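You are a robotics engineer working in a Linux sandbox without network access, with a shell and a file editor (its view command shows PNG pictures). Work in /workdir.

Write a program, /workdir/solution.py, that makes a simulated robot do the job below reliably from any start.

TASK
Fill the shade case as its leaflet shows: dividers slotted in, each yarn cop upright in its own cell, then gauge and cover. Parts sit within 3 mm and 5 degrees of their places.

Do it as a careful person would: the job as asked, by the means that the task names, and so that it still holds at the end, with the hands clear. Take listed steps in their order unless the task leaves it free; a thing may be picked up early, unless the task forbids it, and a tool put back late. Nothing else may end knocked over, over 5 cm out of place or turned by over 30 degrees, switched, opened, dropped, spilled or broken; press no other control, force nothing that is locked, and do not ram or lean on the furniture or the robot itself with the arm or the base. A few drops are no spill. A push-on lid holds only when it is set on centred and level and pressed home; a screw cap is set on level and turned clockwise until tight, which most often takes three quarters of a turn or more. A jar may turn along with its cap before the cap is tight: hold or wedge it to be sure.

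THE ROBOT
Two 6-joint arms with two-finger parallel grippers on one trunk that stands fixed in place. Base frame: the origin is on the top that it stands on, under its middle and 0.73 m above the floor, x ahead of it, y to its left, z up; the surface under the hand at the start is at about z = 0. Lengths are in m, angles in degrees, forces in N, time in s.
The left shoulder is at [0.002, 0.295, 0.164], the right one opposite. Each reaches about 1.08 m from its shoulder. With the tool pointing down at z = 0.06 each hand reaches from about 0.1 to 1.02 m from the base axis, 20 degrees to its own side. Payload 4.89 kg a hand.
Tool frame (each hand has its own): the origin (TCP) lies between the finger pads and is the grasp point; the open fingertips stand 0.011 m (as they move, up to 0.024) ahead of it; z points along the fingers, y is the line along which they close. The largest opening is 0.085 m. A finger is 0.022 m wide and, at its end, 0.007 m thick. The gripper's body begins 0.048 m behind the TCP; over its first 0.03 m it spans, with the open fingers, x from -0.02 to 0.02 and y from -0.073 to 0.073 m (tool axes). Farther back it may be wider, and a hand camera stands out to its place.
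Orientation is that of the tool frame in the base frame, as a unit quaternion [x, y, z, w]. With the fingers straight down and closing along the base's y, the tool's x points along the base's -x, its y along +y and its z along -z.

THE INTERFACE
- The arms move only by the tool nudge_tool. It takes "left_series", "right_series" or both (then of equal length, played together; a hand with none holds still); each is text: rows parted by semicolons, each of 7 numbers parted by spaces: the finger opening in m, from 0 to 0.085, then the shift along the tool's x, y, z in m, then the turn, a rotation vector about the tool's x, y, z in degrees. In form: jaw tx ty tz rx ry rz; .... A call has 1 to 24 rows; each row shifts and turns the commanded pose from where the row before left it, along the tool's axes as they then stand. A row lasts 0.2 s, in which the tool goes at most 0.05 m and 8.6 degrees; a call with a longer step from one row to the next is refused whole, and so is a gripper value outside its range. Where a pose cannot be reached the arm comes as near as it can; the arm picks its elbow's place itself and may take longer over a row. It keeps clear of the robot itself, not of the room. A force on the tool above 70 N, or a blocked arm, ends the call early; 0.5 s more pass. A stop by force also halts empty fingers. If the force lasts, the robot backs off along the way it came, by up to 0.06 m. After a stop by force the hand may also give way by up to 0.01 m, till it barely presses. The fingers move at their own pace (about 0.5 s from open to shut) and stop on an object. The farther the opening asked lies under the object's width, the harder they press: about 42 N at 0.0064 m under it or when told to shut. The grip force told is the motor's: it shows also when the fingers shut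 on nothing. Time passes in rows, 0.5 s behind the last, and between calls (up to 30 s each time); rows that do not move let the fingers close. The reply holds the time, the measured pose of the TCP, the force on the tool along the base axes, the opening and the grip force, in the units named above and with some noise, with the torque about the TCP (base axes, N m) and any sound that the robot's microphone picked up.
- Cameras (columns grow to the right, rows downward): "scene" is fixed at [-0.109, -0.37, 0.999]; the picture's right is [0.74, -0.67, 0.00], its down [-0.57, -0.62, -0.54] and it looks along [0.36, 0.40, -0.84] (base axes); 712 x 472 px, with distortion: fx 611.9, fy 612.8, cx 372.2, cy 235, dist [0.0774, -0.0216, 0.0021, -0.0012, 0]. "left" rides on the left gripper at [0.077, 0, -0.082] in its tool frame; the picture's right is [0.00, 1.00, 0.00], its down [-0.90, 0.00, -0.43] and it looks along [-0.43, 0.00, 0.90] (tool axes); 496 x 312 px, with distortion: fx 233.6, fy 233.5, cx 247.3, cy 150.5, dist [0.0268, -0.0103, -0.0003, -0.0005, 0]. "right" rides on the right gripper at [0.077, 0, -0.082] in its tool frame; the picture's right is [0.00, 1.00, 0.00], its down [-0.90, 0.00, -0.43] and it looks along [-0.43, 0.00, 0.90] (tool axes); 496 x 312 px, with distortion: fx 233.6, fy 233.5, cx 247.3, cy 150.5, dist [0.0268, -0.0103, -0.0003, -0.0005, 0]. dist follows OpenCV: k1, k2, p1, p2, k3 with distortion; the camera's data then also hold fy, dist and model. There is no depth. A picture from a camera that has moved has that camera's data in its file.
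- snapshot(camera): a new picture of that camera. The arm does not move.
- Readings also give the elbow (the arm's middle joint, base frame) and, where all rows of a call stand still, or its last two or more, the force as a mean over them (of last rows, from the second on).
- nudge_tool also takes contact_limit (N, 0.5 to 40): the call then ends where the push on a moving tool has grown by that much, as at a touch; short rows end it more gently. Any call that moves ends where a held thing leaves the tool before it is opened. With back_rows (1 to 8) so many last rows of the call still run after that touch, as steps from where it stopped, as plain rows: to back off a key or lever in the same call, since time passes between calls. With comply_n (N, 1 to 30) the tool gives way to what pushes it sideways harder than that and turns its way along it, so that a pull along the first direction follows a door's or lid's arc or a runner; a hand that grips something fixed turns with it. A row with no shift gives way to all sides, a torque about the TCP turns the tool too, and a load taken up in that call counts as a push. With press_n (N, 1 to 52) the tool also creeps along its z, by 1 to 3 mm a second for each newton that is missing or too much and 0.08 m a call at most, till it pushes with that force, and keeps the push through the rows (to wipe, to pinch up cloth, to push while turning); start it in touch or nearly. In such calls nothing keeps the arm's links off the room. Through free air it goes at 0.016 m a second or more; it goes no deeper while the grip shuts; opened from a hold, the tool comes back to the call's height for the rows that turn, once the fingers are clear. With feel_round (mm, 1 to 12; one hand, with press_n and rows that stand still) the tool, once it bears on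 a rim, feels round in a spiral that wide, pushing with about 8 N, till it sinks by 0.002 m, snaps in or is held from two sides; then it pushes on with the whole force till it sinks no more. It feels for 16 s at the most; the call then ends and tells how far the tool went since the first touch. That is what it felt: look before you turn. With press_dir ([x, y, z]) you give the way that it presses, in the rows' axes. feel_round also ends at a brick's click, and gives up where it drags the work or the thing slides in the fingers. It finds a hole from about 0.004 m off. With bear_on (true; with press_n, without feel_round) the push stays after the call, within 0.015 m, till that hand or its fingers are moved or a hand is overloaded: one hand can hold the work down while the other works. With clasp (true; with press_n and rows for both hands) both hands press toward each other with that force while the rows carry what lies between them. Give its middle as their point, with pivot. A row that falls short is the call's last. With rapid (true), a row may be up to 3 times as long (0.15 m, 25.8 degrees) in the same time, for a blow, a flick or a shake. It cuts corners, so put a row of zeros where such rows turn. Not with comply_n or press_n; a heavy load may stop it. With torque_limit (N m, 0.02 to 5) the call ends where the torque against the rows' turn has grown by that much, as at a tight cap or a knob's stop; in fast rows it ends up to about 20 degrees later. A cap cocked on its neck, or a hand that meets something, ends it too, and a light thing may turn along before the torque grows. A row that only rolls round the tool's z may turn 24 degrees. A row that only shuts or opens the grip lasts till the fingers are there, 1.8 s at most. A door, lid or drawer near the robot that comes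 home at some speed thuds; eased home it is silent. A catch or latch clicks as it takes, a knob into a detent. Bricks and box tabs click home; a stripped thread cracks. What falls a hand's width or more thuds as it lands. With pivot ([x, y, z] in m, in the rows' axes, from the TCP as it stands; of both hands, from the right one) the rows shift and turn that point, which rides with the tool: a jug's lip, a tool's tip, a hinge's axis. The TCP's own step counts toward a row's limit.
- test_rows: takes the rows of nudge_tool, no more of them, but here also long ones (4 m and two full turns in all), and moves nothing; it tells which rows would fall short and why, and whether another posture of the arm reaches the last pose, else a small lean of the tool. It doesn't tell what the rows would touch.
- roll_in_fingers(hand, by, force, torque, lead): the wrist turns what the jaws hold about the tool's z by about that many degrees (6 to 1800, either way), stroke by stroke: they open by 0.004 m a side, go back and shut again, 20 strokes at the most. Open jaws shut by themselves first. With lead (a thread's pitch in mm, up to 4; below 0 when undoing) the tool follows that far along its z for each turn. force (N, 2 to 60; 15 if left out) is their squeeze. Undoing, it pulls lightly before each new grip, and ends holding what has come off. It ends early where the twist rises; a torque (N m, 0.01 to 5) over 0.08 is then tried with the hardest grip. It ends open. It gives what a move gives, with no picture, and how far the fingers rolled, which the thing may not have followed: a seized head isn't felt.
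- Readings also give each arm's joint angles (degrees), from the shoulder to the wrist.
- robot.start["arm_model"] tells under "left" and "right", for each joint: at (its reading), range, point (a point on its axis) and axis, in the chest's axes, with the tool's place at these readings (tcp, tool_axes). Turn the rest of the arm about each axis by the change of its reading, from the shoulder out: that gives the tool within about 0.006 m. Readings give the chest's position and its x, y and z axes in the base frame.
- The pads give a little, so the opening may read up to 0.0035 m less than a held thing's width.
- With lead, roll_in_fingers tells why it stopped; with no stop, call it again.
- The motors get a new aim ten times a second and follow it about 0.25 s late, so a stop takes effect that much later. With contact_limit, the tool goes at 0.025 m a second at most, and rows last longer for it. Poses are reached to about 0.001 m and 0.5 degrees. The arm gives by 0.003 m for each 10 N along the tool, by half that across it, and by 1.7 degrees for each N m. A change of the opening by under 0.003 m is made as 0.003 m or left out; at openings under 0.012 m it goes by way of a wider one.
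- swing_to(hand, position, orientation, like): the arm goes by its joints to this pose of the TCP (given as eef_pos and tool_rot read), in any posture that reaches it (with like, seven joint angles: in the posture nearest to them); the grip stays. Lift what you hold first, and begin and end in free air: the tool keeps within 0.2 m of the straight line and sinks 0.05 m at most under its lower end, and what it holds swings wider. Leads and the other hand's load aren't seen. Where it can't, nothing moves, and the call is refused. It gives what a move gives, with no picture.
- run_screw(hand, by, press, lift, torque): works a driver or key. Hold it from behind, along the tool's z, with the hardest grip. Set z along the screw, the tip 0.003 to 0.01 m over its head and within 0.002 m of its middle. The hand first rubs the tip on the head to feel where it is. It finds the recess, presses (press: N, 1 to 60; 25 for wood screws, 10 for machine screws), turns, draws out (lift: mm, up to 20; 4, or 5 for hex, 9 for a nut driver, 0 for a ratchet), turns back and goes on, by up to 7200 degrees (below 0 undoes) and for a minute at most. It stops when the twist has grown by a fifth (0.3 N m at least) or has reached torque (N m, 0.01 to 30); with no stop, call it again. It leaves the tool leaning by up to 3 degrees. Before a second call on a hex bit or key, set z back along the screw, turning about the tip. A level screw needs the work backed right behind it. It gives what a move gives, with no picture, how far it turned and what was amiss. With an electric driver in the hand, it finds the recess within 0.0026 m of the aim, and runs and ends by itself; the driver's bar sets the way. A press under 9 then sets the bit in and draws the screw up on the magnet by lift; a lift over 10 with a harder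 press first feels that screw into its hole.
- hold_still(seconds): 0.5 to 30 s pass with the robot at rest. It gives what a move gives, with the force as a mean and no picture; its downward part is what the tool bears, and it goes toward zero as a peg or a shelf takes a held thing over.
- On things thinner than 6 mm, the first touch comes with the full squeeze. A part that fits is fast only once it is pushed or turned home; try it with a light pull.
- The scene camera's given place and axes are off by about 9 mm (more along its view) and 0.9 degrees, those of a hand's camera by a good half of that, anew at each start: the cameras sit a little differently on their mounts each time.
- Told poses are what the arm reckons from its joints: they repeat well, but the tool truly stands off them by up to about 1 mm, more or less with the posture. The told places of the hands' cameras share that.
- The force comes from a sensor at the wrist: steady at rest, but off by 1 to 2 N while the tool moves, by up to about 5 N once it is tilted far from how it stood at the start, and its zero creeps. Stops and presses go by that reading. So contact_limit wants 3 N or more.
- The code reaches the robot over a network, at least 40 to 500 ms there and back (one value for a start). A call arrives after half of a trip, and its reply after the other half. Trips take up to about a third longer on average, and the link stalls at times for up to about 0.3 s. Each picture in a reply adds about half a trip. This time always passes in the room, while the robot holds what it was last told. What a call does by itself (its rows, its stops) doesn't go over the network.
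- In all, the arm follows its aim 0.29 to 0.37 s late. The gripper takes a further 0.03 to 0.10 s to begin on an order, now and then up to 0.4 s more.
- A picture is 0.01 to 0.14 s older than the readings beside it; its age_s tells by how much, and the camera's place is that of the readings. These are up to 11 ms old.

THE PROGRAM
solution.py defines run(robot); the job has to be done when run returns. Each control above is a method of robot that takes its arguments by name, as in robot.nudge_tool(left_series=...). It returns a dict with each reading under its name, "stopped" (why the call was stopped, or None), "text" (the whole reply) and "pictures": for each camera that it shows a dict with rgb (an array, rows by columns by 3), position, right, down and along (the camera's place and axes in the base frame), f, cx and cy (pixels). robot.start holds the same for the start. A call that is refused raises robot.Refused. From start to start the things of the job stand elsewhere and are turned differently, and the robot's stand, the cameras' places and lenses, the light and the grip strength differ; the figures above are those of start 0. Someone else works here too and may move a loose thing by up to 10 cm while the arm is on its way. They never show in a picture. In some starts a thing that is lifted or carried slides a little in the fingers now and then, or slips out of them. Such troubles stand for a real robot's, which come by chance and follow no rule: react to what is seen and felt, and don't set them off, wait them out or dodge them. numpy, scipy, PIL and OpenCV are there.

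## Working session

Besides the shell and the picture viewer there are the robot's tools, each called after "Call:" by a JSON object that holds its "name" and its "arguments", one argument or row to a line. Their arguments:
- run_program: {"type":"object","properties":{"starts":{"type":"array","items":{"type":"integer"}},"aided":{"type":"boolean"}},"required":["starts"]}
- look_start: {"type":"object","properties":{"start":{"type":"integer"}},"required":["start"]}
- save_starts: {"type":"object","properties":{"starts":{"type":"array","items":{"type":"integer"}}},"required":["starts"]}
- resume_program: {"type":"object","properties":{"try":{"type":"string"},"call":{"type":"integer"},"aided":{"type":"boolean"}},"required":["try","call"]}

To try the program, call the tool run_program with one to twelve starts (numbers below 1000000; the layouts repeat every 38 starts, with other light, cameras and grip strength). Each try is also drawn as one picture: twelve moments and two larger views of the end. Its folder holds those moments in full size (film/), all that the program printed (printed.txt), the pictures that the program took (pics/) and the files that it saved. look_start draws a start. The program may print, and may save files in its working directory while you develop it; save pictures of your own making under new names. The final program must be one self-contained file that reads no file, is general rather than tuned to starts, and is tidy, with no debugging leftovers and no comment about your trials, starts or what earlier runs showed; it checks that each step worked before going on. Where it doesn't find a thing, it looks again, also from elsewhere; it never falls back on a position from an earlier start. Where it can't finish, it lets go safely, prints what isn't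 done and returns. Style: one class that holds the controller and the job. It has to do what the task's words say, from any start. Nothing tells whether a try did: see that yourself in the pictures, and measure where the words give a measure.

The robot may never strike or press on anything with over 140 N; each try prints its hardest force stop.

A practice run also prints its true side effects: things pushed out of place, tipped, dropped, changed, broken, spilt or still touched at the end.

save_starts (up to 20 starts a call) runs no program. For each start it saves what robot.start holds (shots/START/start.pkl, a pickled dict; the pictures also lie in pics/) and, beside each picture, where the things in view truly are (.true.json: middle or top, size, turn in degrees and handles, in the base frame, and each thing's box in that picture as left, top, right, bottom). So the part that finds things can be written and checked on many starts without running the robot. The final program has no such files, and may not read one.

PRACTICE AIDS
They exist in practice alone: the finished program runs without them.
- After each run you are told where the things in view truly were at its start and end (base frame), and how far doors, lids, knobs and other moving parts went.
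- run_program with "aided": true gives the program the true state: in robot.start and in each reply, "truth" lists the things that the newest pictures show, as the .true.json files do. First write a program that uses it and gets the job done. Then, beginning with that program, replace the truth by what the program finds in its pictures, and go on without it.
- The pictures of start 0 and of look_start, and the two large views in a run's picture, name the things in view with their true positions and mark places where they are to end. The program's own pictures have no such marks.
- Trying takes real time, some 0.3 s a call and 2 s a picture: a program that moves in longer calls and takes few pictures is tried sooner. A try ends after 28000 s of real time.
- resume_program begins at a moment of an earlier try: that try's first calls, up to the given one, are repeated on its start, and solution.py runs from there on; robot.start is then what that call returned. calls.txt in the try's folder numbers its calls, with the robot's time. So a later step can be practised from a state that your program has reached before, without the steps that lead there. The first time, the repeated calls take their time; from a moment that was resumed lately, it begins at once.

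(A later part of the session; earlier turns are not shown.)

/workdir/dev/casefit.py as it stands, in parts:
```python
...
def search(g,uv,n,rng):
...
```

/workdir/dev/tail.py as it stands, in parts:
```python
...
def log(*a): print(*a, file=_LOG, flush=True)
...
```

Call:
{"name": "run_program", "arguments": {
  "starts": [0,2,4,5,7,9,14,15,19,23,28,33],
  "aided": true
}}

```text
start 0: the program ran to its end; ended at 1656 s after 884 calls; force stops 0; side effects: none; picture: runs/017_start0/film.png
truly, at the start (base frame, m): long divider middle [0.225, 0.37, 0.026], turned -90.0 degrees; long divider middle [0.275, 0.37, 0.026], turned -90.0 degrees; short divider middle [0.42, -0.07, 0.026], turned 0.0 degrees; short divider middle [0.42, -0.11, 0.026], turned 0.0 degrees; short divider middle [0.42, -0.15, 0.026], turned 0.0 degrees; red yarn cop middle [0.402, -0.405, 0.018], turned -1.0 degrees; pink yarn cop middle [0.202, -0.013, 0.044], turned 88.0 degrees; orange yarn cop middle [0.491, -0.263, 0.044], turned -149.0 degrees; yellow yarn cop middle [0.434, -0.221, 0.044], turned -90.0 degrees; green yarn cop middle [0.28, -0.339, 0.044], turned 48.0 degrees; teal yarn cop middle [0.375, -0.276, 0.044], turned -100.0 degrees; blue yarn cop middle [0.296, -0.084, 0.044], turned 159.0 degrees; purple yarn cop middle [0.229, -0.272, 0.044], turned 177.0 degrees; white yarn cop middle [0.524, 0.003, 0.044], turned 31.0 degrees; grey yarn cop middle [0.298, -0.157, 0.044], turned -118.0 degrees; brown yarn cop middle [0.498, -0.203, 0.044], turned -12.0 degrees
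truly, at the end (base frame, m): long divider middle [0.329, 0.089, 0.032], turned -90.0 degrees; long divider middle [0.379, 0.089, 0.032], turned -90.0 degrees; short divider middle [0.354, 0.039, 0.032], turned 0.0 degrees; short divider middle [0.354, 0.089, 0.032], turned 0.0 degrees; short divider middle [0.354, 0.139, 0.032], turned 0.0 degrees; red yarn cop middle [0.404, 0.164, 0.052], turned -169.0 degrees; pink yarn cop middle [0.405, 0.114, 0.052], turned 72.0 degrees; orange yarn cop middle [0.404, 0.064, 0.052], turned -126.0 degrees; yellow yarn cop middle [0.405, 0.013, 0.052], turned -32.0 degrees; green yarn cop middle [0.354, 0.163, 0.052], turned 48.0 degrees; teal yarn cop middle [0.354, 0.114, 0.052], turned -51.0 degrees; blue yarn cop middle [0.355, 0.064, 0.052], turned 147.0 degrees; purple yarn cop middle [0.354, 0.013, 0.052], turned -86.0 degrees; white yarn cop middle [0.31, 0.163, 0.053], turned 34.0 degrees; grey yarn cop middle [0.306, 0.113, 0.052], turned -65.0 degrees; brown yarn cop middle [0.304, 0.063, 0.052], turned 19.0 degrees
Stopped: the gauge could not be set down.
Not done: gauge, cover.

start 2: the program ran to its end; ended at 2262 s after 1238 calls; force stops 0; side effects: none; picture: runs/017_start2/film.png
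truly, at the start (base frame, m): long divider middle [0.225, 0.32, 0.026], turned -90.0 degrees; long divider middle [0.275, 0.32, 0.026], turned -90.0 degrees; short divider middle [0.42, -0.12, 0.026], turned 0.0 degrees; short divider middle [0.42, -0.16, 0.026], turned 0.0 degrees; short divider middle [0.42, -0.2, 0.026], turned 0.0 degrees; red yarn cop middle [0.493, -0.072, 0.044], turned 53.0 degrees; pink yarn cop middle [0.415, -0.253, 0.044], turned -74.0 degrees; orange yarn cop middle [0.195, -0.352, 0.044], turned -169.0 degrees; yellow yarn cop middle [0.443, -0.446, 0.018], turned -3.0 degrees; green yarn cop middle [0.274, -0.258, 0.044], turned -61.0 degrees; teal yarn cop middle [0.505, -0.366, 0.044], turned -175.0 degrees; blue yarn cop middle [0.354, -0.277, 0.044], turned 109.0 degrees; purple yarn cop middle [0.124, -0.018, 0.018], turned 91.0 degrees; white yarn cop middle [0.227, -0.125, 0.044], turned 161.0 degrees; grey yarn cop middle [0.207, 0.127, 0.044], turned 106.0 degrees; brown yarn cop middle [0.492, -0.26, 0.044], turned -23.0 degrees
truly, at the end (base frame, m): long divider middle [0.38, 0.039, 0.032], turned -90.0 degrees; long divider middle [0.33, 0.039, 0.032], turned -90.0 degrees; short divider middle [0.355, -0.011, 0.032], turned 0.0 degrees; short divider middle [0.355, 0.039, 0.032], turned 0.0 degrees; short divider middle [0.355, 0.089, 0.032], turned 0.0 degrees; red yarn cop middle [0.404, 0.114, 0.052], turned 79.0 degrees; pink yarn cop middle [0.403, 0.063, 0.052], turned -65.0 degrees; orange yarn cop middle [0.404, 0.015, 0.052], turned 115.0 degrees; yellow yarn cop middle [0.405, -0.034, 0.052], turned 95.0 degrees; green yarn cop middle [0.355, 0.114, 0.052], turned -29.0 degrees; teal yarn cop middle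 [0.354, 0.065, 0.052], turned -172.0 degrees; blue yarn cop middle [0.354, 0.015, 0.052], turned 142.0 degrees; purple yarn cop middle [0.354, -0.035, 0.052], turned -61.0 degrees; white yarn cop middle [0.304, 0.115, 0.052], turned 147.0 degrees; grey yarn cop middle [0.305, 0.064, 0.052], turned 98.0 degrees; brown yarn cop middle [0.305, 0.014, 0.052], turned 60.0 degrees
solution.py:616: RuntimeWarning: invalid value encountered in divide
  share = seen.sum(1) / weights.sum(1)
Stopped: the gauge could not be set down.
Not done: gauge, cover.

start 4: the program ran to its end; ended at 1894 s after 891 calls; force stops 0; side effects: none; picture: runs/017_start4/film.png
truly, at the start (base frame, m): long divider middle [0.176, 0.27, 0.026], turned -90.0 degrees; long divider middle [0.226, 0.27, 0.026], turned -90.0 degrees; short divider middle [0.371, -0.17, 0.026], turned 0.0 degrees; short divider middle [0.371, -0.21, 0.026], turned 0.0 degrees; short divider middle [0.371, -0.25, 0.026], turned 0.0 degrees; red yarn cop middle [0.075, -0.178, 0.018], turned 88.0 degrees; pink yarn cop middle [0.265, -0.503, 0.018], turned -178.0 degrees; orange yarn cop middle [0.463, -0.423, 0.044], turned -115.0 degrees; yellow yarn cop middle [0.477, -0.299, 0.044], turned -1.0 degrees; teal yarn cop middle [0.482, -0.065, 0.044], turned 169.0 degrees; blue yarn cop middle [0.319, -0.317, 0.044], turned 44.0 degrees; purple yarn cop middle [0.143, -0.094, 0.044], turned -47.0 degrees; white yarn cop middle [0.202, -0.19, 0.044], turned 27.0 degrees; grey yarn cop middle [0.15, -0.028, 0.044], turned 162.0 degrees; brown yarn cop middle [0.339, -0.492, 0.018], turned 179.0 degrees; black yarn cop middle [0.231, -0.337, 0.044], turned 98.0 degrees
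truly, at the end (base frame, m): long divider middle [0.281, -0.011, 0.032], turned -90.0 degrees; long divider middle [0.331, -0.011, 0.032], turned -90.0 degrees; short divider middle [0.305, 0.039, 0.032], turned 0.0 degrees; short divider middle [0.305, -0.011, 0.032], turned 0.0 degrees; short divider middle [0.305, -0.061, 0.032], turned 0.0 degrees; red yarn cop middle [0.356, 0.063, 0.052], turned 122.0 degrees; pink yarn cop middle [0.355, 0.013, 0.052], turned 34.0 degrees; orange yarn cop middle [0.356, -0.036, 0.052], turned -63.0 degrees; yellow yarn cop middle [0.356, -0.086, 0.052], turned 25.0 degrees; green yarn cop middle [0.306, 0.063, 0.052], turned -153.0 degrees; teal yarn cop middle [0.305, 0.013, 0.052], turned -151.0 degrees; blue yarn cop middle [0.305, -0.037, 0.052], turned 79.0 degrees; purple yarn cop middle [0.305, -0.085, 0.052], turned -50.0 degrees; white yarn cop middle [0.256, 0.063, 0.052], turned 54.0 degrees; grey yarn cop middle [0.256, 0.013, 0.052], turned 160.0 degrees; brown yarn cop middle [0.256, -0.036, 0.052], turned 20.0 degrees
solution.py:616: RuntimeWarning: invalid value encountered in divide
  share = seen.sum(1) / weights.sum(1)
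Stopped: the gauge could not be set down.
Not done: gauge, cover.

start 5: the program ran to its end; ended at 1150 s after 599 calls; force stops 0; side effects: none; picture: runs/017_start5/film.png
truly, at the start (base frame, m): long divider middle [0.176, 0.27, 0.026], turned -90.0 degrees; long divider middle [0.226, 0.27, 0.026], turned -90.0 degrees; short divider middle [0.371, -0.17, 0.026], turned 0.0 degrees; short divider middle [0.371, -0.21, 0.026], turned 0.0 degrees; short divider middle [0.371, -0.25, 0.026], turned 0.0 degrees; red yarn cop middle [0.422, -0.495, 0.018], turned -2.0 degrees; pink yarn cop middle [0.142, 0.032, 0.044], turned 47.0 degrees; orange yarn cop middle [0.249, -0.253, 0.044], turned -90.0 degrees; yellow yarn cop middle [0.464, -0.101, 0.044], turned 157.0 degrees; green yarn cop middle [0.075, -0.195, 0.018], turned 93.0 degrees; teal yarn cop middle [0.173, -0.395, 0.044], turned 32.0 degrees; blue yarn cop middle [0.168, -0.032, 0.044], turned 177.0 degrees; purple yarn cop middle [0.479, -0.287, 0.044], turned 104.0 degrees; white yarn cop middle [0.376, -0.408, 0.044], turned -104.0 degrees; grey yarn cop middle [0.193, -0.207, 0.044], turned -52.0 degrees; brown yarn cop middle [0.163, -0.126, 0.044], turned 89.0 degrees
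truly, at the end (base frame, m): long divider middle [0.281, -0.01, 0.032], turned -90.0 degrees; long divider middle [0.331, -0.01, 0.032], turned -90.0 degrees; short divider middle [0.306, -0.01, 0.032], turned 0.0 degrees; short divider middle [0.305, 0.04, 0.032], turned 0.0 degrees; short divider middle [0.305, -0.06, 0.032], turned 0.0 degrees; red yarn cop middle [0.357, 0.066, 0.052], turned 146.0 degrees; pink yarn cop middle [0.357, 0.015, 0.052], turned -34.0 degrees; orange yarn cop middle [0.356, -0.036, 0.052], turned 7.0 degrees; yellow yarn cop middle [0.356, -0.085, 0.052], turned 159.0 degrees; green yarn cop middle [0.307, 0.065, 0.052], turned -102.0 degrees; teal yarn cop middle [0.306, 0.015, 0.052], turned -109.0 degrees; blue yarn cop middle [0.305, -0.034, 0.052], turned 125.0 degrees; purple yarn cop middle [0.304, -0.085, 0.052], turned 135.0 degrees; white yarn cop middle [0.256, 0.065, 0.052], turned -85.0 degrees; grey yarn cop middle [0.255, 0.017, 0.052], turned -69.0 degrees; brown yarn cop middle [0.254, -0.034, 0.052], turned 91.0 degrees
Stopped: the gauge could not be set down.
Not done: gauge, cover.

start 7: the program ran to its end; ended at 1347 s after 710 calls; force stops 0; side effects: none; picture: runs/017_start7/film.png
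truly, at the start (base frame, m): long divider middle [0.225, 0.32, 0.026], turned -90.0 degrees; long divider middle [0.275, 0.32, 0.026], turned -90.0 degrees; short divider middle [0.42, -0.12, 0.026], turned 0.0 degrees; short divider middle [0.42, -0.16, 0.026], turned 0.0 degrees; short divider middle [0.42, -0.2, 0.026], turned 0.0 degrees; red yarn cop middle [0.283, -0.307, 0.044], turned 36.0 degrees; pink yarn cop middle [0.125, -0.07, 0.018], turned 86.0 degrees; orange yarn cop middle [0.297, -0.155, 0.044], turned -50.0 degrees; yellow yarn cop middle [0.129, -0.201, 0.018], turned 87.0 degrees; green yarn cop middle [0.426, -0.361, 0.044], turned -84.0 degrees; teal yarn cop middle [0.305, -0.389, 0.044], turned 12.0 degrees; blue yarn cop middle [0.554, -0.219, 0.044], turned -95.0 degrees; purple yarn cop middle [0.207, -0.345, 0.044], turned 142.0 degrees; white yarn cop middle [0.547, -0.284, 0.044], turned 36.0 degrees; grey yarn cop middle [0.5, -0.006, 0.044], turned 147.0 degrees; brown yarn cop middle [0.374, -0.307, 0.044], turned 85.0 degrees
truly, at the end (base frame, m): long divider middle [0.329, 0.039, 0.032], turned -90.0 degrees; long divider middle [0.379, 0.039, 0.032], turned -90.0 degrees; short divider middle [0.354, -0.01, 0.032], turned 0.0 degrees; short divider middle [0.354, 0.09, 0.032], turned 0.0 degrees; short divider middle [0.354, 0.04, 0.032], turned 0.0 degrees; red yarn cop middle [0.404, 0.114, 0.052], turned 60.0 degrees; pink yarn cop middle [0.406, 0.066, 0.052], turned -26.0 degrees; orange yarn cop middle [0.405, 0.015, 0.052], turned -20.0 degrees; yellow yarn cop middle [0.404, -0.036, 0.052], turned -122.0 degrees; green yarn cop middle [0.354, 0.114, 0.052], turned 30.0 degrees; teal yarn cop middle [0.355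, 0.064, 0.052], turned 136.0 degrees; blue yarn cop middle [0.353, 0.014, 0.052], turned -80.0 degrees; purple yarn cop middle [0.354, -0.038, 0.052], turned -55.0 degrees; white yarn cop middle [0.305, 0.113, 0.052], turned 167.0 degrees; grey yarn cop middle [0.304, 0.065, 0.052], turned 158.0 degrees; brown yarn cop middle [0.305, 0.016, 0.052], turned 125.0 degrees
Stopped: not found: black cop.
Not done: black cop, gauge, cover.

start 9: the program ran to its end; ended at 1604 s after 750 calls; force stops 0; side effects: none; picture: runs/017_start9/film.png
truly, at the start (base frame, m): long divider middle [0.225, 0.32, 0.026], turned -90.0 degrees; long divider middle [0.275, 0.32, 0.026], turned -90.0 degrees; short divider middle [0.42, -0.12, 0.026], turned 0.0 degrees; short divider middle [0.42, -0.16, 0.026], turned 0.0 degrees; short divider middle [0.42, -0.2, 0.026], turned 0.0 degrees; red yarn cop middle [0.214, -0.199, 0.044], turned -171.0 degrees; pink yarn cop middle [0.131, 0.024, 0.018], turned 92.0 degrees; orange yarn cop middle [0.288, -0.106, 0.044], turned -2.0 degrees; yellow yarn cop middle [0.4, -0.444, 0.018], turned 1.0 degrees; green yarn cop middle [0.47, -0.276, 0.044], turned 0.0 degrees; teal yarn cop middle [0.409, -0.28, 0.044], turned 24.0 degrees; blue yarn cop middle [0.128, -0.067, 0.018], turned 94.0 degrees; purple yarn cop middle [0.525, -0.375, 0.044], turned 66.0 degrees; white yarn cop middle [0.434, -0.339, 0.044], turned -90.0 degrees; grey yarn cop middle [0.52, -0.076, 0.044], turned 28.0 degrees; brown yarn cop middle [0.337, -0.35, 0.044], turned -78.0 degrees
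truly, at the end (base frame, m): long divider middle [0.329, 0.039, 0.032], turned -90.0 degrees; long divider middle [0.379, 0.039, 0.032], turned -90.0 degrees; short divider middle [0.354, -0.011, 0.032], turned 0.0 degrees; short divider middle [0.354, 0.039, 0.032], turned 0.0 degrees; short divider middle [0.354, 0.09, 0.032], turned 0.0 degrees; red yarn cop middle [0.405, 0.115, 0.052], turned -179.0 degrees; pink yarn cop middle [0.405, 0.065, 0.052], turned 4.0 degrees; orange yarn cop middle [0.405, 0.015, 0.052], turned 11.0 degrees; yellow yarn cop middle [0.406, -0.035, 0.052], turned 95.0 degrees; green yarn cop middle [0.355, 0.115, 0.052], turned 33.0 degrees; teal yarn cop middle [0.356, 0.063, 0.052], turned 54.0 degrees; blue yarn cop middle [0.356, 0.014, 0.052], turned 171.0 degrees; purple yarn cop middle [0.356, -0.036, 0.052], turned 71.0 degrees; white yarn cop middle [0.304, 0.115, 0.052], turned -17.0 degrees; grey yarn cop middle [0.305, 0.064, 0.052], turned 44.0 degrees; brown yarn cop middle [0.306, 0.014, 0.052], turned 3.0 degrees
solution.py:616: RuntimeWarning: invalid value encountered in divide
  share = seen.sum(1) / weights.sum(1)
Stopped: the gauge cannot be reached.
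Not done: gauge, cover.

start 14: the program ran to its end; ended at 1506 s after 752 calls; force stops 0; side effects: none; picture: runs/017_start14/film.png
truly, at the start (base frame, m): long divider middle [0.225, 0.32, 0.026], turned -90.0 degrees; long divider middle [0.275, 0.32, 0.026], turned -90.0 degrees; short divider middle [0.42, -0.12, 0.026], turned 0.0 degrees; short divider middle [0.42, -0.16, 0.026], turned 0.0 degrees; short divider middle [0.42, -0.2, 0.026], turned 0.0 degrees; red yarn cop middle [0.41, -0.242, 0.044], turned 94.0 degrees; pink yarn cop middle [0.126, -0.261, 0.018], turned 87.0 degrees; orange yarn cop middle [0.301, -0.144, 0.044], turned -31.0 degrees; yellow yarn cop middle [0.469, -0.28, 0.044], turned -11.0 degrees; green yarn cop middle [0.235, -0.369, 0.044], turned -150.0 degrees; teal yarn cop middle [0.502, -0.441, 0.018], turned 178.0 degrees; blue yarn cop middle [0.248, -0.216, 0.044], turned 82.0 degrees; purple yarn cop middle [0.368, -0.447, 0.018], turned 1.0 degrees; white yarn cop middle [0.485, -0.046, 0.044], turned -78.0 degrees; grey yarn cop middle [0.188, -0.072, 0.044], turned -123.0 degrees; brown yarn cop middle [0.301, -0.448, 0.018], turned -177.0 degrees
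truly, at the end (base frame, m): long divider middle [0.38, 0.039, 0.032], turned -90.0 degrees; long divider middle [0.33, 0.039, 0.032], turned -90.0 degrees; short divider middle [0.354, -0.01, 0.032], turned 0.0 degrees; short divider middle [0.354, 0.039, 0.032], turned 0.0 degrees; short divider middle [0.355, 0.09, 0.032], turned 0.0 degrees; red yarn cop middle [0.404, 0.114, 0.052], turned 108.0 degrees; pink yarn cop middle [0.404, 0.064, 0.052], turned 47.0 degrees; orange yarn cop middle [0.404, 0.014, 0.052], turned -60.0 degrees; yellow yarn cop middle [0.404, -0.035, 0.052], turned 42.0 degrees; green yarn cop middle [0.355, 0.114, 0.052], turned 30.0 degrees; teal yarn cop middle [0.355, 0.065, 0.052], turned -25.0 degrees; blue yarn cop middle [0.354, 0.014, 0.052], turned 74.0 degrees; purple yarn cop middle [0.354, -0.035, 0.052], turned 116.0 degrees; white yarn cop middle [0.306, 0.115, 0.052], turned -40.0 degrees; grey yarn cop middle [0.305, 0.064, 0.052], turned -134.0 degrees; brown yarn cop middle [0.304, 0.015, 0.052], turned -6.0 degrees
solution.py:616: RuntimeWarning: invalid value encountered in divide
  share = seen.sum(1) / weights.sum(1)
Stopped: the gauge could not be set down.
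Not done: gauge, cover.

start 15: the program ran to its end; ended at 1917 s after 987 calls; force stops 0; side effects: none; picture: runs/017_start15/film.png
truly, at the start (base frame, m): long divider middle [0.225, 0.37, 0.026], turned -90.0 degrees; long divider middle [0.275, 0.37, 0.026], turned -90.0 degrees; short divider middle [0.42, -0.07, 0.026], turned 0.0 degrees; short divider middle [0.42, -0.11, 0.026], turned 0.0 degrees; short divider middle [0.42, -0.15, 0.026], turned 0.0 degrees; red yarn cop middle [0.266, -0.234, 0.044], turned -60.0 degrees; pink yarn cop middle [0.215, 0.012, 0.044], turned 174.0 degrees; orange yarn cop middle [0.211, 0.15, 0.044], turned -53.0 degrees; yellow yarn cop middle [0.495, -0.018, 0.044], turned -78.0 degrees; green yarn cop middle [0.125, -0.121, 0.018], turned 93.0 degrees; teal yarn cop middle [0.126, -0.226, 0.018], turned -92.0 degrees; blue yarn cop middle [0.484, -0.219, 0.044], turned 2.0 degrees; purple yarn cop middle [0.501, -0.308, 0.044], turned 137.0 degrees; white yarn cop middle [0.13, -0.176, 0.018], turned 90.0 degrees; grey yarn cop middle [0.262, -0.125, 0.044], turned 34.0 degrees; brown yarn cop middle [0.352, -0.337, 0.044], turned 22.0 degrees
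truly, at the end (base frame, m): long divider middle [0.38, 0.091, 0.032], turned -90.0 degrees; long divider middle [0.329, 0.09, 0.038], turned -90.0 degrees; short divider middle [0.272, 0.098, 0.064], turned 90.0 degrees; short divider middle [0.42, -0.11, 0.026], turned 0.0 degrees; short divider middle [0.355, 0.14, 0.034], turned 0.0 degrees; red yarn cop middle [0.266, -0.234, 0.044], turned -60.0 degrees; pink yarn cop middle [0.215, 0.012, 0.044], turned 174.0 degrees; orange yarn cop middle [0.211, 0.15, 0.044], turned -53.0 degrees; yellow yarn cop middle [0.495, -0.018, 0.044], turned -78.0 degrees; green yarn cop middle [0.125, -0.121, 0.018], turned 93.0 degrees; teal yarn cop middle [0.126, -0.226, 0.018], turned -92.0 degrees; blue yarn cop middle [0.484, -0.219, 0.044], turned 2.0 degrees; purple yarn cop middle [0.501, -0.308, 0.044], turned 137.0 degrees; white yarn cop middle [0.13, -0.176, 0.018], turned 90.0 degrees; grey yarn cop middle [0.262, -0.125, 0.044], turned 34.0 degrees; brown yarn cop middle [0.352, -0.337, 0.044], turned 22.0 degrees
Stopped: the middle short divider could not be set down.
Not done: middle short divider, right short divider, red cop, pink cop, orange cop, yellow cop, green cop, teal cop, blue cop, purple cop, white cop, grey cop, brown cop, black cop, gauge, cover.

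start 19: the program ran to its end; ended at 1559 s after 672 calls; force stops 0; side effects: none; picture: runs/017_start19/film.png
truly, at the start (base frame, m): long divider middle [0.225, 0.22, 0.026], turned -90.0 degrees; long divider middle [0.275, 0.22, 0.026], turned -90.0 degrees; short divider middle [0.42, -0.22, 0.026], turned 0.0 degrees; short divider middle [0.42, -0.26, 0.026], turned 0.0 degrees; short divider middle [0.42, -0.3, 0.026], turned 0.0 degrees; red yarn cop middle [0.359, -0.353, 0.044], turned -90.0 degrees; pink yarn cop middle [0.138, -0.13, 0.018], turned -89.0 degrees; orange yarn cop middle [0.14, -0.066, 0.018], turned -90.0 degrees; yellow yarn cop middle [0.257, -0.354, 0.044], turned -16.0 degrees; green yarn cop middle [0.218, -0.213, 0.044], turned -166.0 degrees; teal yarn cop middle [0.483, -0.138, 0.044], turned -133.0 degrees; blue yarn cop middle [0.355, -0.549, 0.018], turned -176.0 degrees; white yarn cop middle [0.487, -0.538, 0.018], turned -180.0 degrees; grey yarn cop middle [0.539, -0.404, 0.044], turned -30.0 degrees; brown yarn cop middle [0.18, -0.551, 0.018], turned -3.0 degrees; black yarn cop middle [0.344, -0.417, 0.044], turned 53.0 degrees
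truly, at the end (base frame, m): long divider middle [0.33, -0.06, 0.032], turned -90.0 degrees; long divider middle [0.379, -0.06, 0.032], turned -90.0 degrees; short divider middle [0.354, -0.06, 0.032], turned 0.0 degrees; short divider middle [0.354, -0.01, 0.032], turned 0.0 degrees; short divider middle [0.354, -0.11, 0.032], turned 0.0 degrees; red yarn cop middle [0.403, 0.014, 0.052], turned -64.0 degrees; pink yarn cop middle [0.408, -0.038, 0.053], turned -153.0 degrees; orange yarn cop middle [0.405, -0.083, 0.052], turned 169.0 degrees; yellow yarn cop middle [0.405, -0.136, 0.052], turned 60.0 degrees; green yarn cop middle [0.355, 0.015, 0.052], turned -134.0 degrees; teal yarn cop middle [0.353, -0.038, 0.052], turned -95.0 degrees; blue yarn cop middle [0.356, -0.084, 0.052], turned -139.0 degrees; purple yarn cop middle [0.354, -0.133, 0.052], turned 43.0 degrees; white yarn cop middle [0.397, -0.012, 0.087], turned 19.0 degrees; grey yarn cop middle [0.539, -0.404, 0.044], turned -30.0 degrees; brown yarn cop middle [0.18, -0.551, 0.018], turned -3.0 degrees
solution.py:616: RuntimeWarning: invalid value encountered in divide
  share = seen.sum(1) / weights.sum(1)
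Stopped: not found: white cop.
Not done: white cop, grey cop, brown cop, black cop, gauge, cover.

start 23: the program ran to its end; ended at 1455 s after 732 calls; force stops 0; side effects: none; picture: runs/017_start23/film.png
truly, at the start (base frame, m): long divider middle [0.176, 0.27, 0.026], turned -90.0 degrees; long divider middle [0.226, 0.27, 0.026], turned -90.0 degrees; short divider middle [0.371, -0.17, 0.026], turned 0.0 degrees; short divider middle [0.371, -0.21, 0.026], turned 0.0 degrees; short divider middle [0.371, -0.25, 0.026], turned 0.0 degrees; red yarn cop middle [0.224, -0.26, 0.044], turned -130.0 degrees; pink yarn cop middle [0.25, -0.36, 0.044], turned 69.0 degrees; orange yarn cop middle [0.33, -0.288, 0.044], turned 80.0 degrees; yellow yarn cop middle [0.487, -0.235, 0.044], turned 168.0 degrees; green yarn cop middle [0.191, -0.329, 0.027], turned -63.0 degrees; teal yarn cop middle [0.312, -0.397, 0.044], turned -5.0 degrees; blue yarn cop middle [0.14, 0.049, 0.044], turned 132.0 degrees; white yarn cop middle [0.395, -0.437, 0.044], turned -177.0 degrees; grey yarn cop middle [0.478, -0.114, 0.044], turned 108.0 degrees; brown yarn cop middle [0.47, -0.329, 0.044], turned 180.0 degrees; black yarn cop middle [0.08, -0.123, 0.018], turned -92.0 degrees
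truly, at the end (base frame, m): long divider middle [0.28, -0.011, 0.032], turned -90.0 degrees; long divider middle [0.33, -0.011, 0.032], turned -90.0 degrees; short divider middle [0.305, 0.04, 0.032], turned 0.0 degrees; short divider middle [0.305, -0.011, 0.032], turned 0.0 degrees; short divider middle [0.305, -0.061, 0.032], turned 0.0 degrees; red yarn cop middle [0.357, 0.064, 0.052], turned -61.0 degrees; pink yarn cop middle [0.356, 0.014, 0.052], turned -159.0 degrees; orange yarn cop middle [0.356, -0.036, 0.052], turned 132.0 degrees; yellow yarn cop middle [0.356, -0.087, 0.052], turned -138.0 degrees; green yarn cop middle [0.306, 0.065, 0.052], turned -127.0 degrees; teal yarn cop middle [0.305, 0.013, 0.052], turned 54.0 degrees; blue yarn cop middle [0.305, -0.036, 0.052], turned 115.0 degrees; purple yarn cop middle [0.305, -0.086, 0.052], turned 67.0 degrees; white yarn cop middle [0.257, 0.064, 0.052], turned -92.0 degrees; grey yarn cop middle [0.255, 0.015, 0.052], turned 121.0 degrees; brown yarn cop middle [0.254, -0.037, 0.052], turned -142.0 degrees
Stopped: the gauge could not be set down.
Not done: gauge, cover.

start 28: the program ran to its end; ended at 1540 s after 759 calls; force stops 0; side effects: none; picture: runs/017_start28/film.png
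truly, at the start (base frame, m): long divider middle [0.225, 0.32, 0.026], turned -90.0 degrees; long divider middle [0.275, 0.32, 0.026], turned -90.0 degrees; short divider middle [0.42, -0.12, 0.026], turned 0.0 degrees; short divider middle [0.42, -0.16, 0.026], turned 0.0 degrees; short divider middle [0.42, -0.2, 0.026], turned 0.0 degrees; red yarn cop middle [0.304, -0.324, 0.044], turned 43.0 degrees; pink yarn cop middle [0.227, -0.26, 0.044], turned 7.0 degrees; yellow yarn cop middle [0.333, -0.25, 0.044], turned -41.0 degrees; green yarn cop middle [0.213, -0.386, 0.044], turned 5.0 degrees; teal yarn cop middle [0.122, -0.175, 0.018], turned 86.0 degrees; blue yarn cop middle [0.19, -0.023, 0.044], turned -141.0 degrees; purple yarn cop middle [0.496, -0.038, 0.044], turned -150.0 degrees; white yarn cop middle [0.534, -0.24, 0.044], turned 99.0 degrees; grey yarn cop middle [0.491, -0.337, 0.044], turned -137.0 degrees; brown yarn cop middle [0.329, -0.446, 0.018], turned 1.0 degrees; black yarn cop middle [0.122, -0.294, 0.018], turned -87.0 degrees
truly, at the end (base frame, m): long divider middle [0.379, 0.04, 0.032], turned -90.0 degrees; long divider middle [0.329, 0.04, 0.032], turned -90.0 degrees; short divider middle [0.354, -0.01, 0.032], turned 0.0 degrees; short divider middle [0.354, 0.091, 0.032], turned 0.0 degrees; short divider middle [0.354, 0.041, 0.032], turned 0.0 degrees; red yarn cop middle [0.406, 0.116, 0.052], turned 38.0 degrees; pink yarn cop middle [0.405, 0.067, 0.052], turned -23.0 degrees; orange yarn cop middle [0.407, 0.014, 0.052], turned 134.0 degrees; yellow yarn cop middle [0.406, -0.033, 0.052], turned 0.0 degrees; green yarn cop middle [0.355, 0.116, 0.052], turned 148.0 degrees; teal yarn cop middle [0.355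, 0.066, 0.052], turned -47.0 degrees; blue yarn cop middle [0.356, 0.016, 0.052], turned -163.0 degrees; purple yarn cop middle [0.356, -0.035, 0.052], turned -138.0 degrees; white yarn cop middle [0.306, 0.117, 0.052], turned 102.0 degrees; grey yarn cop middle [0.305, 0.066, 0.052], turned -109.0 degrees; brown yarn cop middle [0.301, 0.01, 0.052], turned 170.0 degrees
solution.py:616: RuntimeWarning: invalid value encountered in divide
  share = seen.sum(1) / weights.sum(1)
Stopped: the black cop would not stay in its place.
Not done: black cop, gauge, cover.

start 33: the program ran to its end; ended at 1681 s after 767 calls; force stops 0; side effects: none; picture: runs/017_start33/film.png
truly, at the start (base frame, m): long divider middle [0.225, 0.32, 0.026], turned -90.0 degrees; long divider middle [0.275, 0.32, 0.026], turned -90.0 degrees; short divider middle [0.42, -0.12, 0.026], turned 0.0 degrees; short divider middle [0.42, -0.16, 0.026], turned 0.0 degrees; short divider middle [0.42, -0.2, 0.026], turned 0.0 degrees; red yarn cop middle [0.262, -0.35, 0.044], turned -15.0 degrees; pink yarn cop middle [0.187, -0.325, 0.044], turned 116.0 degrees; orange yarn cop middle [0.129, -0.268, 0.018], turned -90.0 degrees; yellow yarn cop middle [0.508, -0.363, 0.044], turned 8.0 degrees; green yarn cop middle [0.52, -0.265, 0.044], turned 38.0 degrees; teal yarn cop middle [0.336, -0.297, 0.044], turned 73.0 degrees; blue yarn cop middle [0.258, -0.24, 0.044], turned 69.0 degrees; purple yarn cop middle [0.198, 0.03, 0.044], turned 24.0 degrees; white yarn cop middle [0.434, -0.339, 0.044], turned -90.0 degrees; grey yarn cop middle [0.442, -0.272, 0.044], turned 30.0 degrees; brown yarn cop middle [0.369, -0.437, 0.018], turned 180.0 degrees
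truly, at the end (base frame, m): long divider middle [0.329, 0.039, 0.032], turned -90.0 degrees; long divider middle [0.379, 0.039, 0.032], turned -90.0 degrees; short divider middle [0.354, -0.011, 0.032], turned 0.0 degrees; short divider middle [0.354, 0.039, 0.032], turned 0.0 degrees; short divider middle [0.354, 0.089, 0.032], turned 0.0 degrees; red yarn cop middle [0.405, 0.114, 0.052], turned 139.0 degrees; pink yarn cop middle [0.405, 0.065, 0.052], turned -95.0 degrees; orange yarn cop middle [0.405, 0.014, 0.052], turned 128.0 degrees; yellow yarn cop middle [0.404, -0.034, 0.052], turned 52.0 degrees; green yarn cop middle [0.354, 0.115, 0.052], turned 72.0 degrees; teal yarn cop middle [0.354, 0.066, 0.052], turned 122.0 degrees; blue yarn cop middle [0.354, 0.016, 0.052], turned 132.0 degrees; purple yarn cop middle [0.354, -0.035, 0.052], turned 20.0 degrees; white yarn cop middle [0.305, 0.114, 0.052], turned -74.0 degrees; grey yarn cop middle [0.304, 0.066, 0.052], turned 80.0 degrees; brown yarn cop middle [0.305, 0.015, 0.052], turned -28.0 degrees
solution.py:616: RuntimeWarning: invalid value encountered in divide
  share = seen.sum(1) / weights.sum(1)
Stopped: not found: black cop.
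Not done: black cop, gauge, cover.
```

```bash
cd /workdir; cat > dev/dg.py <<'E'
import sys,glob,re
# digest: only what was unusual
pat=sys.argv[1]; upto=sys.argv[2] if len(sys.argv)>2 else None
for d in sorted(glob.glob(f'/workdir/runs/{pat}'),key=lambda f:int(f.split('start')[1])):
    print('==',d.split('/')[-1]); name=''; last=''; rep=0; pin=0
    for l in open(d+'/log.txt'):
        l=l.rstrip()
        if l.startswith('      .'): continue
        m=re.search(r'^(\[\d+).*PLAN (.*?) \[',l)
        if m:
            name=m.group(2); call=m.group(1)
            if upto and upto in name: break
            continue
        if 'pinch' in l and 'True' in l: pin+=1; continue
        if 'MEASURE' in l:
            v=[(k,x) for k,x in re.findall(r'(\w\w\w) (None|-?\d\.\d,-?\d\.\d)',l)]
            l=l.split('case')[0]+f'pinches{pin} '+' '.join(f'{k}{x}' for k,x in v if x=='None' or sum(float(a)**2 for a in x.split(','))>3.24); pin=0
        elif re.search(r'identify v12-',l) and 'missing: []' in l: continue
        elif re.search(r'case \[',l): continue
        elif re.search(r'(confirm|down|verify|grip).*True',l):
            m=re.search(r'sh(\d\.\d\d)',l)
            if not (m and float(m.group(1))<0.55): continue
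        elif re.search(r'slot True calls (\d\d) ',l) and int(re.search(r'calls (\d+)',l).group(1))<50: continue
        elif re.search(r'pick (right|left)',l): continue
        l=re.sub(r'\s+',' ',l).replace('[ ','[')
        if l.startswith(' '): l=f'{call} {name[:14]}:'+l.replace(name,'')
        key=re.sub(r'[-\d. ]+','',l)
        if key==last: rep+=1; continue
        if rep: print(f'   (x{rep})')
        rep=0; last=key; print(l[:170])
E
python dev/dg.py '017_start[0245]' gauge; python dev/dg.py '017_start[79]' gauge;  python dev/dg.py '017_start14' gauge
```

```text
== 017_start0
[371 orange cop: GONE brown cop
[371 orange cop: pick None None
[379 692s] identify v45-47 cpu0 missing: [] brown cop [594.3 -220.8 43.5] z1.00
[590 1083s] MEASURE v74 pinches0 whi1.5,1.1
[608 1115s] MEASURE v79 pinches1 blu-1.8,-0.1
[631 1162s] MEASURE v84 pinches2 
== 017_start2
[49 90s] identify v12-22 cpu10 missing: ['grey cop']
   (x1)
[96 210s] identify v31-39 cpu1 missing: [] grey cop [205.5 128.3 43.5] z1.00
[422 yellow cop: grip v62 True sh0.30/60 [-11.6 0.5 -11.4] -29.8 err[0.2 3.6 21.4] tilt34/90
[422 yellow cop: down False [0.1 0.3 39.8]
[440 yellow cop: confirm v63  False sh0.16/58 moved [-1.5 -4.7 -0. ] err[-1.6 27.2 39.7] tilt90/90
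[440 yellow cop: pick None None
[448 802s] identify v64-66 cpu0 missing: [] yellow cop [515.8 -39.3 27. ] z0.00
[448 yellow cop: STOP 456 stopped in row 6 (right hand): the held thing left the tool; the commanded pose is now the measured one
[456 818s] LOST yellow cop w28.5 at [515.5 -37.5 118. ]
[448 yellow cop: pick None None
[464 829s] identify v68-70 cpu0 missing: [] yellow cop [516.5 -38.9 27. ] z0.00
[539 purple cop: grip v80 True sh0.15/72 [-11.1 0.1 -10.4] -30.6 err[0.9 -1.4 0.3] tilt90/90
[658 1172s] MEASURE v95 pinches0 red2.8,3.1 pin4.2,1.5 ora1.6,-2.3 yel1.7,-3.0 gre2.3,2.6 blu0.1,-2.3 purNone whi3.3,1.0
[759 1344s] MEASURE v100 pinches13 red1.3,1.5 yel-0.4,-2.5 teaNone pur-0.6,-2.5
[818 1446s] MEASURE v105 pinches7 pin1.8,0.9 whi-0.1,1.8
[834 1476s] MEASURE v110 pinches1 
== 017_start4
[336 pink cop: grip v41 True sh0.19/68 [-10.5 -0.7 -13.9] -44.8 err[0.2 0.9 0. ] tilt90/90
[356 pink cop: STOP 372 stopped in row 4 (right hand): the arm was blocked (forearm on something outside); the commanded pose is now the measured one
[356 pink cop: down False [4.1 -5.9 18.3]
[356 pink cop: STOP 379 stopped in row 4 (right hand): the arm was blocked (forearm on something outside); the commanded pose is now the measured one
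[356 pink cop: down False [3.7 -4.8 23.7]
[356 pink cop: grip v45 True sh0.46/72 [15. -0.1 -1.2] -22.5 err[0.1 -0.3 2. ] tilt1/1
[468 blue cop: grip v55 True sh0.47/43 [-7. -0.1 7.6] -7.5 err[0.2 0.1 -0.2] tilt0/2
[539 brown cop: confirm v62  True sh0.47/58 moved [0.1 2.7 0. ] err[0.1 2.8 0. ] tilt90/90
[539 brown cop: grip v63 True sh0.15/71 [-11.7 0.5 -15.2] -44.0 err[-1.9 -0. 0.7] tilt90/88
   (x1)
[604 1262s] MEASURE v72 pinches0 pur-0.3,-1.8 whi2.3,1.0
[643 1344s] MEASURE v77 pinches4 
== 017_start5
[420 teal cop: grip v51 True sh0.52/64 [2.4 0.7 1. ] -5.5 err[0.6 -0. -0.8] tilt0/1
[478 white cop: confirm v56  False sh0.72/72 moved [0.3 0.3 0. ] err[0.6 -0.4 -0.5] tilt0/0
[478 white cop: pick None None
[486 927s] identify v57-59 cpu0 missing: [] white cop [376.5 -408.2 43.5] z1.00
[504 grey cop: grip v63 True sh0.38/45 [-7. 0. 6.6] -8.6 err[0. 0.1 0. ] tilt0/1
[567 1082s] MEASURE v72 pinches0 whi1.6,1.0
[585 1116s] MEASURE v77 pinches1 
== 017_start7
[49 92s] identify v12-22 cpu11 missing: ['black cop']
[72 160s] identify v23-30 cpu1 missing: [] black cop [138. 11.6 18. ] z0.00
[501 white cop: confirm v64  False sh0.22/72 moved [3.6 3.6 0. ] err[-60.2 -12.1 -0.5] tilt0/0
[501 white cop: pick None None
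[509 926s] identify v65-67 cpu0 missing: [] white cop [611.1 -269. 43.5] z1.00
[527 grey cop: grip v71 True sh0.40/47 [-7.7 -0.1 10.9] -3.3 err[0.5 -0. -0.4] tilt0/2
[562 black cop: grip v75 True sh0.00/0 [-19.1 0. 0.2] 45.0
[562 black cop: down False [-0.1 0.1 9.7]
[562 black cop: grip v76 True sh0.00/0 [-19.1 0. 0.2] 45.0
[562 black cop: down False [-1. -0.1 9.8]
[562 black cop: grip v77 True sh0.00/0 [-19.1 0. 0.2] 45.0
[562 black cop: down False [-0.4 -0. 9.8]
[562 black cop: grip v78 True sh0.00/0 [-19.1 0. 0.2] 45.0
[562 black cop: down False [-0. -0.2 9.9]
[562 black cop: grip v79 True sh0.00/0 [-19.1 0. 0.2] 45.0
[562 black cop: down False [0.5 -0.6 9.9]
[607 black cop: confirm v80  False sh0.46/72 moved [1.4 -0.3 -0. ]
[607 black cop: pick None None
[616 1125s] identify v81-83 cpu0 missing: ['black cop']
   (x7)
[710 1347s] END ['black cop', 'gauge', 'cover']
== 017_start9
[338 pink cop: grip v41 True sh0.14/72 [-11.4 0.2 -9.9] -30.1 err[2.3 0.5 -0.9] tilt90/90
   (x1)
[391 yellow cop: GONE white cop
[391 yellow cop: pick None None
[399 830s] identify v47-49 cpu0 missing: [] white cop [531.7 -325.6 43.5] z1.00
[436 green cop: grip v55 False sh0.67/45 [-5.7 0.1 12.1] -5.9 err[3.5 3.7 -8.6] tilt0/6
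[489 blue cop: STOP 504 stopped in row 4 (right hand): the arm was blocked (forearm on something outside); the commanded pose is now the measured one
[489 blue cop: down False [-0.3 -4.4 18.5]
[489 blue cop: STOP 509 stopped in row 4 (right hand): the arm was blocked (forearm on something outside); the commanded pose is now the measured one
[489 blue cop: down False [0.6 -4.3 20.4]
[489 blue cop: STOP 514 stopped in row 4 (right hand): the arm was blocked (forearm on something outside); the commanded pose is now the measured one
[489 blue cop: down False [-0.6 -4.8 20.5]
[489 blue cop: STOP 519 stopped in row 4 (right hand): the arm was blocked (forearm on something outside); the commanded pose is now the measured one
[489 blue cop: down False [0.2 -4.5 19.4]
[489 blue cop: STOP 525 stopped in row 2 (right hand): the held thing left the tool; the commanded pose is now the measured one
[489 blue cop: SOUND 525 heard: thud
[489 blue cop: down False [0.3 -0.4 95.4]
[525 1124s] LOST blue cop w27.9 at [419.4 -290.3 138.9]
[532 1136s] identify v67-69 cpu0 missing: [] blue cop [420.7 -288.6 43.5] z1.00
[549 purple cop: grip v73 False sh0.70/46 [-6. 0.4 11.7] -7.2 err[-4.4 3.3 -9.1] tilt1/7
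[549 purple cop: grip v74 True sh0.54/52 [-5.5 -0.4 12.3] 0.3 err[3.2 6.1 -8.1] tilt7/1
[568 white cop: grip v76 True sh0.39/44 [-6.6 0.2 4.1] -7.1 err[0.9 -1.1 -1.1] tilt0/1
[604 brown cop: STOP 613 stopped in row 4 (right hand): the held thing left the tool; the commanded pose is now the measured one
[613 1307s] LOST brown cop w28.5 at [336.6 -351.2 103. ]
[604 brown cop: pick None None
[621 1322s] identify v80-82 cpu0 missing: [] brown cop [337.5 -351. 43.5] z1.00
[666 1413s] MEASURE v91 pinches0 ora1.3,1.4 yel2.0,0.7 gre-2.0,-2.4 pur-0.7,-2.0
[715 1519s] MEASURE v96 pinches6 bla1.9,-0.8
[638 black cop: travel failed right [724 1544s]
[732 1560s] MEASURE v101 pinches1 blu1.6,0.9
[748 1595s] MEASURE v106 pinches1 
== 017_start14
[399 teal cop: grip v49 True sh0.13/61 [-10.4 -0. -10.3] -30.1 err[1.7 -0.7 0.1] tilt90/90
[418 teal cop: travel failed left [421 823s]
[462 purple cop: grip v55 False sh0.66/47 [-6.3 -0.4 13.1] -5.8 err[1.7 -1.7 -5. ] tilt90/84
[535 brown cop: grip v64 True sh0.24/72 [-9.8 -0.5 -14.2] -45.3 err[1.2 0.6 0.2] tilt90/89
   (x1)
[600 1194s] MEASURE v73 pinches0 pin2.0,-0.2 blu1.0,-1.8 bro2.1,0.4 bla-1.8,0.1
[645 1281s] MEASURE v78 pinches5 
```

```bash
cd /workdir; python dev/dg.py '017_start15' gauge | cut -c1-130 | head -50;  python dev/dg.py '017_start19' gauge| cut -c1-130; python dev/dg.py '017_start[23][38]' gauge | cut -c1-130 | head -70
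```

```text
== 017_start15
[49 94s] identify v12-22 cpu10 missing: ['left short divider', 'middle short divider', 'right short divider', 'green cop']
[76 171s] identify v23-31 cpu3 missing: ['green cop'] left short divider [420.9 -146.3 26. ] z1.00 middle short divider [416.4 -67
[100 230s] identify v32-40 cpu0 missing: [] green cop [122.8 -124.3 18. ] z0.00
[100 back long divi: slot False calls 25 [-1.9 -5.3 33. ]
[100 back long divi: LEVEL [0. 0. -0.5]
[100 back long divi: slot False calls 26 [-1.7 -6.5 33.2]
[100 back long divi: LEVEL [0. 0. -0.]
[100 back long divi: slot False calls 27 [-2. -6.6 33.2]
[100 back long divi: LEVEL [-0. -0. 0.]
[100 back long divi: slot False calls 26 [-1.8 -7.9 32.8]
[100 back long divi: LEVEL [0. 0. -0.2]
[100 back long divi: slot False calls 63 [-0.1 -5.9 10.7]
[100 back long divi: LEVEL [0. 0. -2.1]
[100 back long divi: slot False calls 66 [-3. -6.7 11.1]
[100 back long divi: LEVEL [-0. -0. 1.2]
[100 back long divi: slot True calls 59 [-3.2 -5.5 -0.4]
[507 left short div: slot True calls 52 [0.4 -3.7 -0.7]
[575 middle short d: GONE black cop
[575 middle short d: pick None None
[583 1142s] identify v57-59 cpu0 missing: [] black cop [306. -207.3 43.5] z1.00
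[583 middle short d: slot False calls 46 [-5.8 -2.9 27.6]
[583 middle short d: LEVEL [-0. -0. -0.7]
[583 middle short d: slot False calls 45 [-6.4 -0.6 28.5]
[583 middle short d: LEVEL [-0. -0. -0.3]
[583 middle short d: slot False calls 42 [-6.3 -0.7 28.4]
[583 middle short d: LEVEL [-0. 0. -0.3]
[583 middle short d: slot False calls 41 [-6. -0.7 28.5]
[583 middle short d: LEVEL [-0. 0. -0.3]
[583 middle short d: slot False calls 43 [-6. -0.4 28.4]
[583 middle short d: LEVEL [-0. 0. -0.2]
[583 middle short d: slot False calls 43 [-7.1 -0.5 28.4]
[583 middle short d: LEVEL [-0. -0. -0.5]
[583 middle short d: slot False calls 41 [-6.7 -0.7 28.6]
[583 middle short d: LEVEL [-0. 0. -1.]
[583 middle short d: slot False calls 43 [-6.2 -0.9 28.8]
[583 middle short d: LEVEL [0. -0. 0.2]
[987 1917s] END ['middle short divider', 'right short divider', 'red cop', 'pink cop', 'orange cop', 'yellow cop', 'green cop', 't
== 017_start19
[394 yellow cop: grip v47 True sh0.38/47 [-7.5 0.1 8. ] -14.5 err[0.9 0. -1. ] tilt0/1
[450 blue cop: grip v53 True sh0.08/72 [-7.4 -0.1 -12.4] -37.0 err[0.5 0.1 0.8] tilt88/90
[511 white cop: grip v59 True sh0.32/72 [-9.3 0.1 -13.3] -37.1 err[2.5 -0.5 12.2] tilt90/90
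[511 white cop: down False [0.9 0.2 12.4]
[528 white cop: grip v61 True sh0.00/0 [-19.3 0. -0.1] 45.0 err[-11.8 -8.8 4.8] tilt6/0
[528 white cop: down False [0.3 -0.8 35.8]
[528 white cop: grip v62 True sh0.00/0 [-19.3 -0. -0.1] 45.0 err[-12.6 -8.4 5. ] tilt6/0
[528 white cop: down False [-0.1 -0.2 35.6]
[528 white cop: grip v63 True sh0.00/0 [-19.3 0. -0.1] 45.0 err[-12.8 -8.9 3.9] tilt7/0
[528 white cop: down False [-0.1 -0.5 35.9]
[528 white cop: grip v64 True sh0.00/0 [-19.3 0. -0.1] 45.0 err[-12.5 -9.3 4.4] tilt6/0
[528 white cop: down False [0.1 0. 36.1]
[528 white cop: STOP 566 stopped in row 14 (right hand): the held thing left the tool; the commanded pose is now the measured one
[528 white cop: SOUND 566 heard: thud
[528 white cop: travel failed right [566 1263s]
[566 1263s] LOST white cop w28.1 at [414.9 -52.2 211.2]
[572 1275s] identify v65-67 cpu0 missing: ['white cop']
   (x7)
[672 1559s] END ['white cop', 'grey cop', 'brown cop', 'black cop', 'gauge', 'cover']
== 017_start23
[442 purple cop: pick None None
[459 886s] identify v53-55 cpu0 missing: [] purple cop [151.3 -281.1 43.5] z1.00
[575 1129s] MEASURE v72 pinches0 
== 017_start28
[49 95s] identify v12-22 cpu10 missing: ['black cop']
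[70 160s] identify v23-29 cpu0 missing: [] black cop [121.3 -299. 18. ] z0.00
[70 back long divi: grip v31 True sh0.12/34 [-0.1 0. 0. ] 0.0 err[-0.2 -2. -0.2] tilt0/0
[122 front long div: grip v34 True sh0.18/34 [1.1 -0. 0. ] -0.0 err[-0.2 -2.4 -0.4] tilt0/0
[175 left short div: grip v37 True sh0.00/25 [0.7 0.6 0. ] 0.0 err[-3.1 -0.3 0.3] tilt0/0
[228 middle short d: grip v40 True sh0.00/24 [0.6 0.6 0. ] 0.0 err[-2.4 0.4 0.6] tilt0/0
[281 right short di: grip v43 True sh0.00/25 [0.5 0.6 0. ] 0.0 err[-3.1 -0.3 -0.1] tilt0/0
[332 red cop: pick None None
[334 red cop: GONE pink cop
[334 red cop: pick None None
[342 638s] identify v47-49 cpu0 missing: [] pink cop [225.6 -261.5 43.5] z1.00
[376 orange cop: grip v55 True sh0.40/45 [-6.8 0.6 7.8] -7.8 err[-2.8 -0. -0. ] tilt0/1
[393 yellow cop: pick None None
[395 yellow cop: grip v58 True sh0.46/46 [-7.2 0.7 7.5] -7.5 err[-1.4 -1.1 -0.3] tilt0/0
[412 green cop: pick None None
[415 green cop: grip v61 True sh0.28/29 [0.3 0.2 5.4] -44.7 err[-1.6 -2.1 0. ] tilt1/0
[452 blue cop: grip v65 True sh0.31/45 [-2.5 0.5 0.2] -7.1 err[-0.9 -1.3 -0.2] tilt1/0
[468 purple cop: grip v67 True sh0.33/46 [-2.6 0.7 0.3] -6.9 err[-2.2 -0.1 0.1] tilt0/1
[487 white cop: pick None None
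[489 white cop: grip v70 True sh0.42/45 [-5.5 1.1 8.3] -6.5 err[-1.9 -1.8 -0. ] tilt1/0
[508 grey cop: pick None None
[510 grey cop: grip v73 True sh0.19/48 [-5.1 0. 11.6] -14.2 err[-1.9 -0.9 -0.2] tilt1/0
[527 brown cop: grip v75 True sh0.12/72 [-7.9 -0.1 -12.1] -37.2 err[4.1 0.2 0.6] tilt90/90
[546 brown cop: pick None None
[548 brown cop: grip v78 False sh0.61/28 [-0.7 0.7 4.8] 7.8 err[2.5 3.2 -5.3] tilt0/8
[568 black cop: confirm v80  False sh0.26/57 moved [1.6 2.3 0. ]
[568 black cop: pick None None
[579 1095s] identify v81-83 cpu0 missing: [] black cop [120.8 -294.9 18. ] z0.00
[579 black cop: pick None None
[593 1128s] identify v85-86 cpu0 missing: [] black cop [121.4 -295.5 18. ] z0.00
[593 black cop: pick None None
[608 1166s] identify v88-90 cpu0 missing: [] black cop [121.2 -295.3 18. ] z0.00
[608 black cop: pick None None
[622 1199s] identify v92-93 cpu0 missing: [] black cop [121.4 -295.5 18. ] z0.00
[622 black cop: pick None None
[636 1232s] identify v95-96 cpu0 missing: [] black cop [121.4 -295.6 18. ] z0.00
[636 black cop: pick None None
[650 1268s] identify v98-99 cpu0 missing: [] black cop [121.4 -295.8 18. ] z0.00
[650 black cop: pick None None
[664 1304s] identify v101-102 cpu0 missing: [] black cop [121.4 -295.4 18. ] z0.00
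[664 black cop: pick None None
[678 1337s] identify v104-105 cpu0 missing: [] black cop [121.4 -295.6 18. ] z0.00
[678 black cop: pick None None
[693 1373s] identify v107-109 cpu0 missing: [] black cop [120.6 -295.3 18. ] z0.00
[693 black cop: pick None None
[707 1409s] identify v111-112 cpu0 missing: [] black cop [121.5 -295.5 18. ] z0.00
[707 black cop: pick None None
[719 1438s] identify v114-115 cpu0 missing: [] black cop [121.3 -295.6 18. ] z0.00
[719 black cop: pick None None
[733 1474s] identify v117-118 cpu0 missing: [] black cop [121.5 -295.6 18. ] z0.00
[733 black cop: pick None None
[748 1510s] identify v120-122 cpu0 missing: [] black cop [121.2 -295. 18. ] z0.00
[748 black cop: pick None None
[759 1540s] END ['black cop', 'gauge', 'cover']
== 017_start33
[49 103s] identify v12-22 cpu9 missing: ['black cop']
   (x1)
[88 214s] identify v30-36 cpu0 missing: [] black cop [130.3 -72.8 18. ] z0.00
[355 red cop: confirm v52  False sh0.00/62 moved [0. 0. 0.] err[39.2 -71.7 -0.5] tilt0/0
[355 red cop: pick None None
[364 749s] identify v53-55 cpu0 missing: [] red cop [222.5 -277.8 43.5] z1.00
[401 orange cop: travel failed left [403 843s]
[401 orange cop: pick None None
[416 873s] identify v61-62 cpu0 missing: [] orange cop [128.8 -268. 18. ] z0.00
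[416 orange cop: pick None None
```

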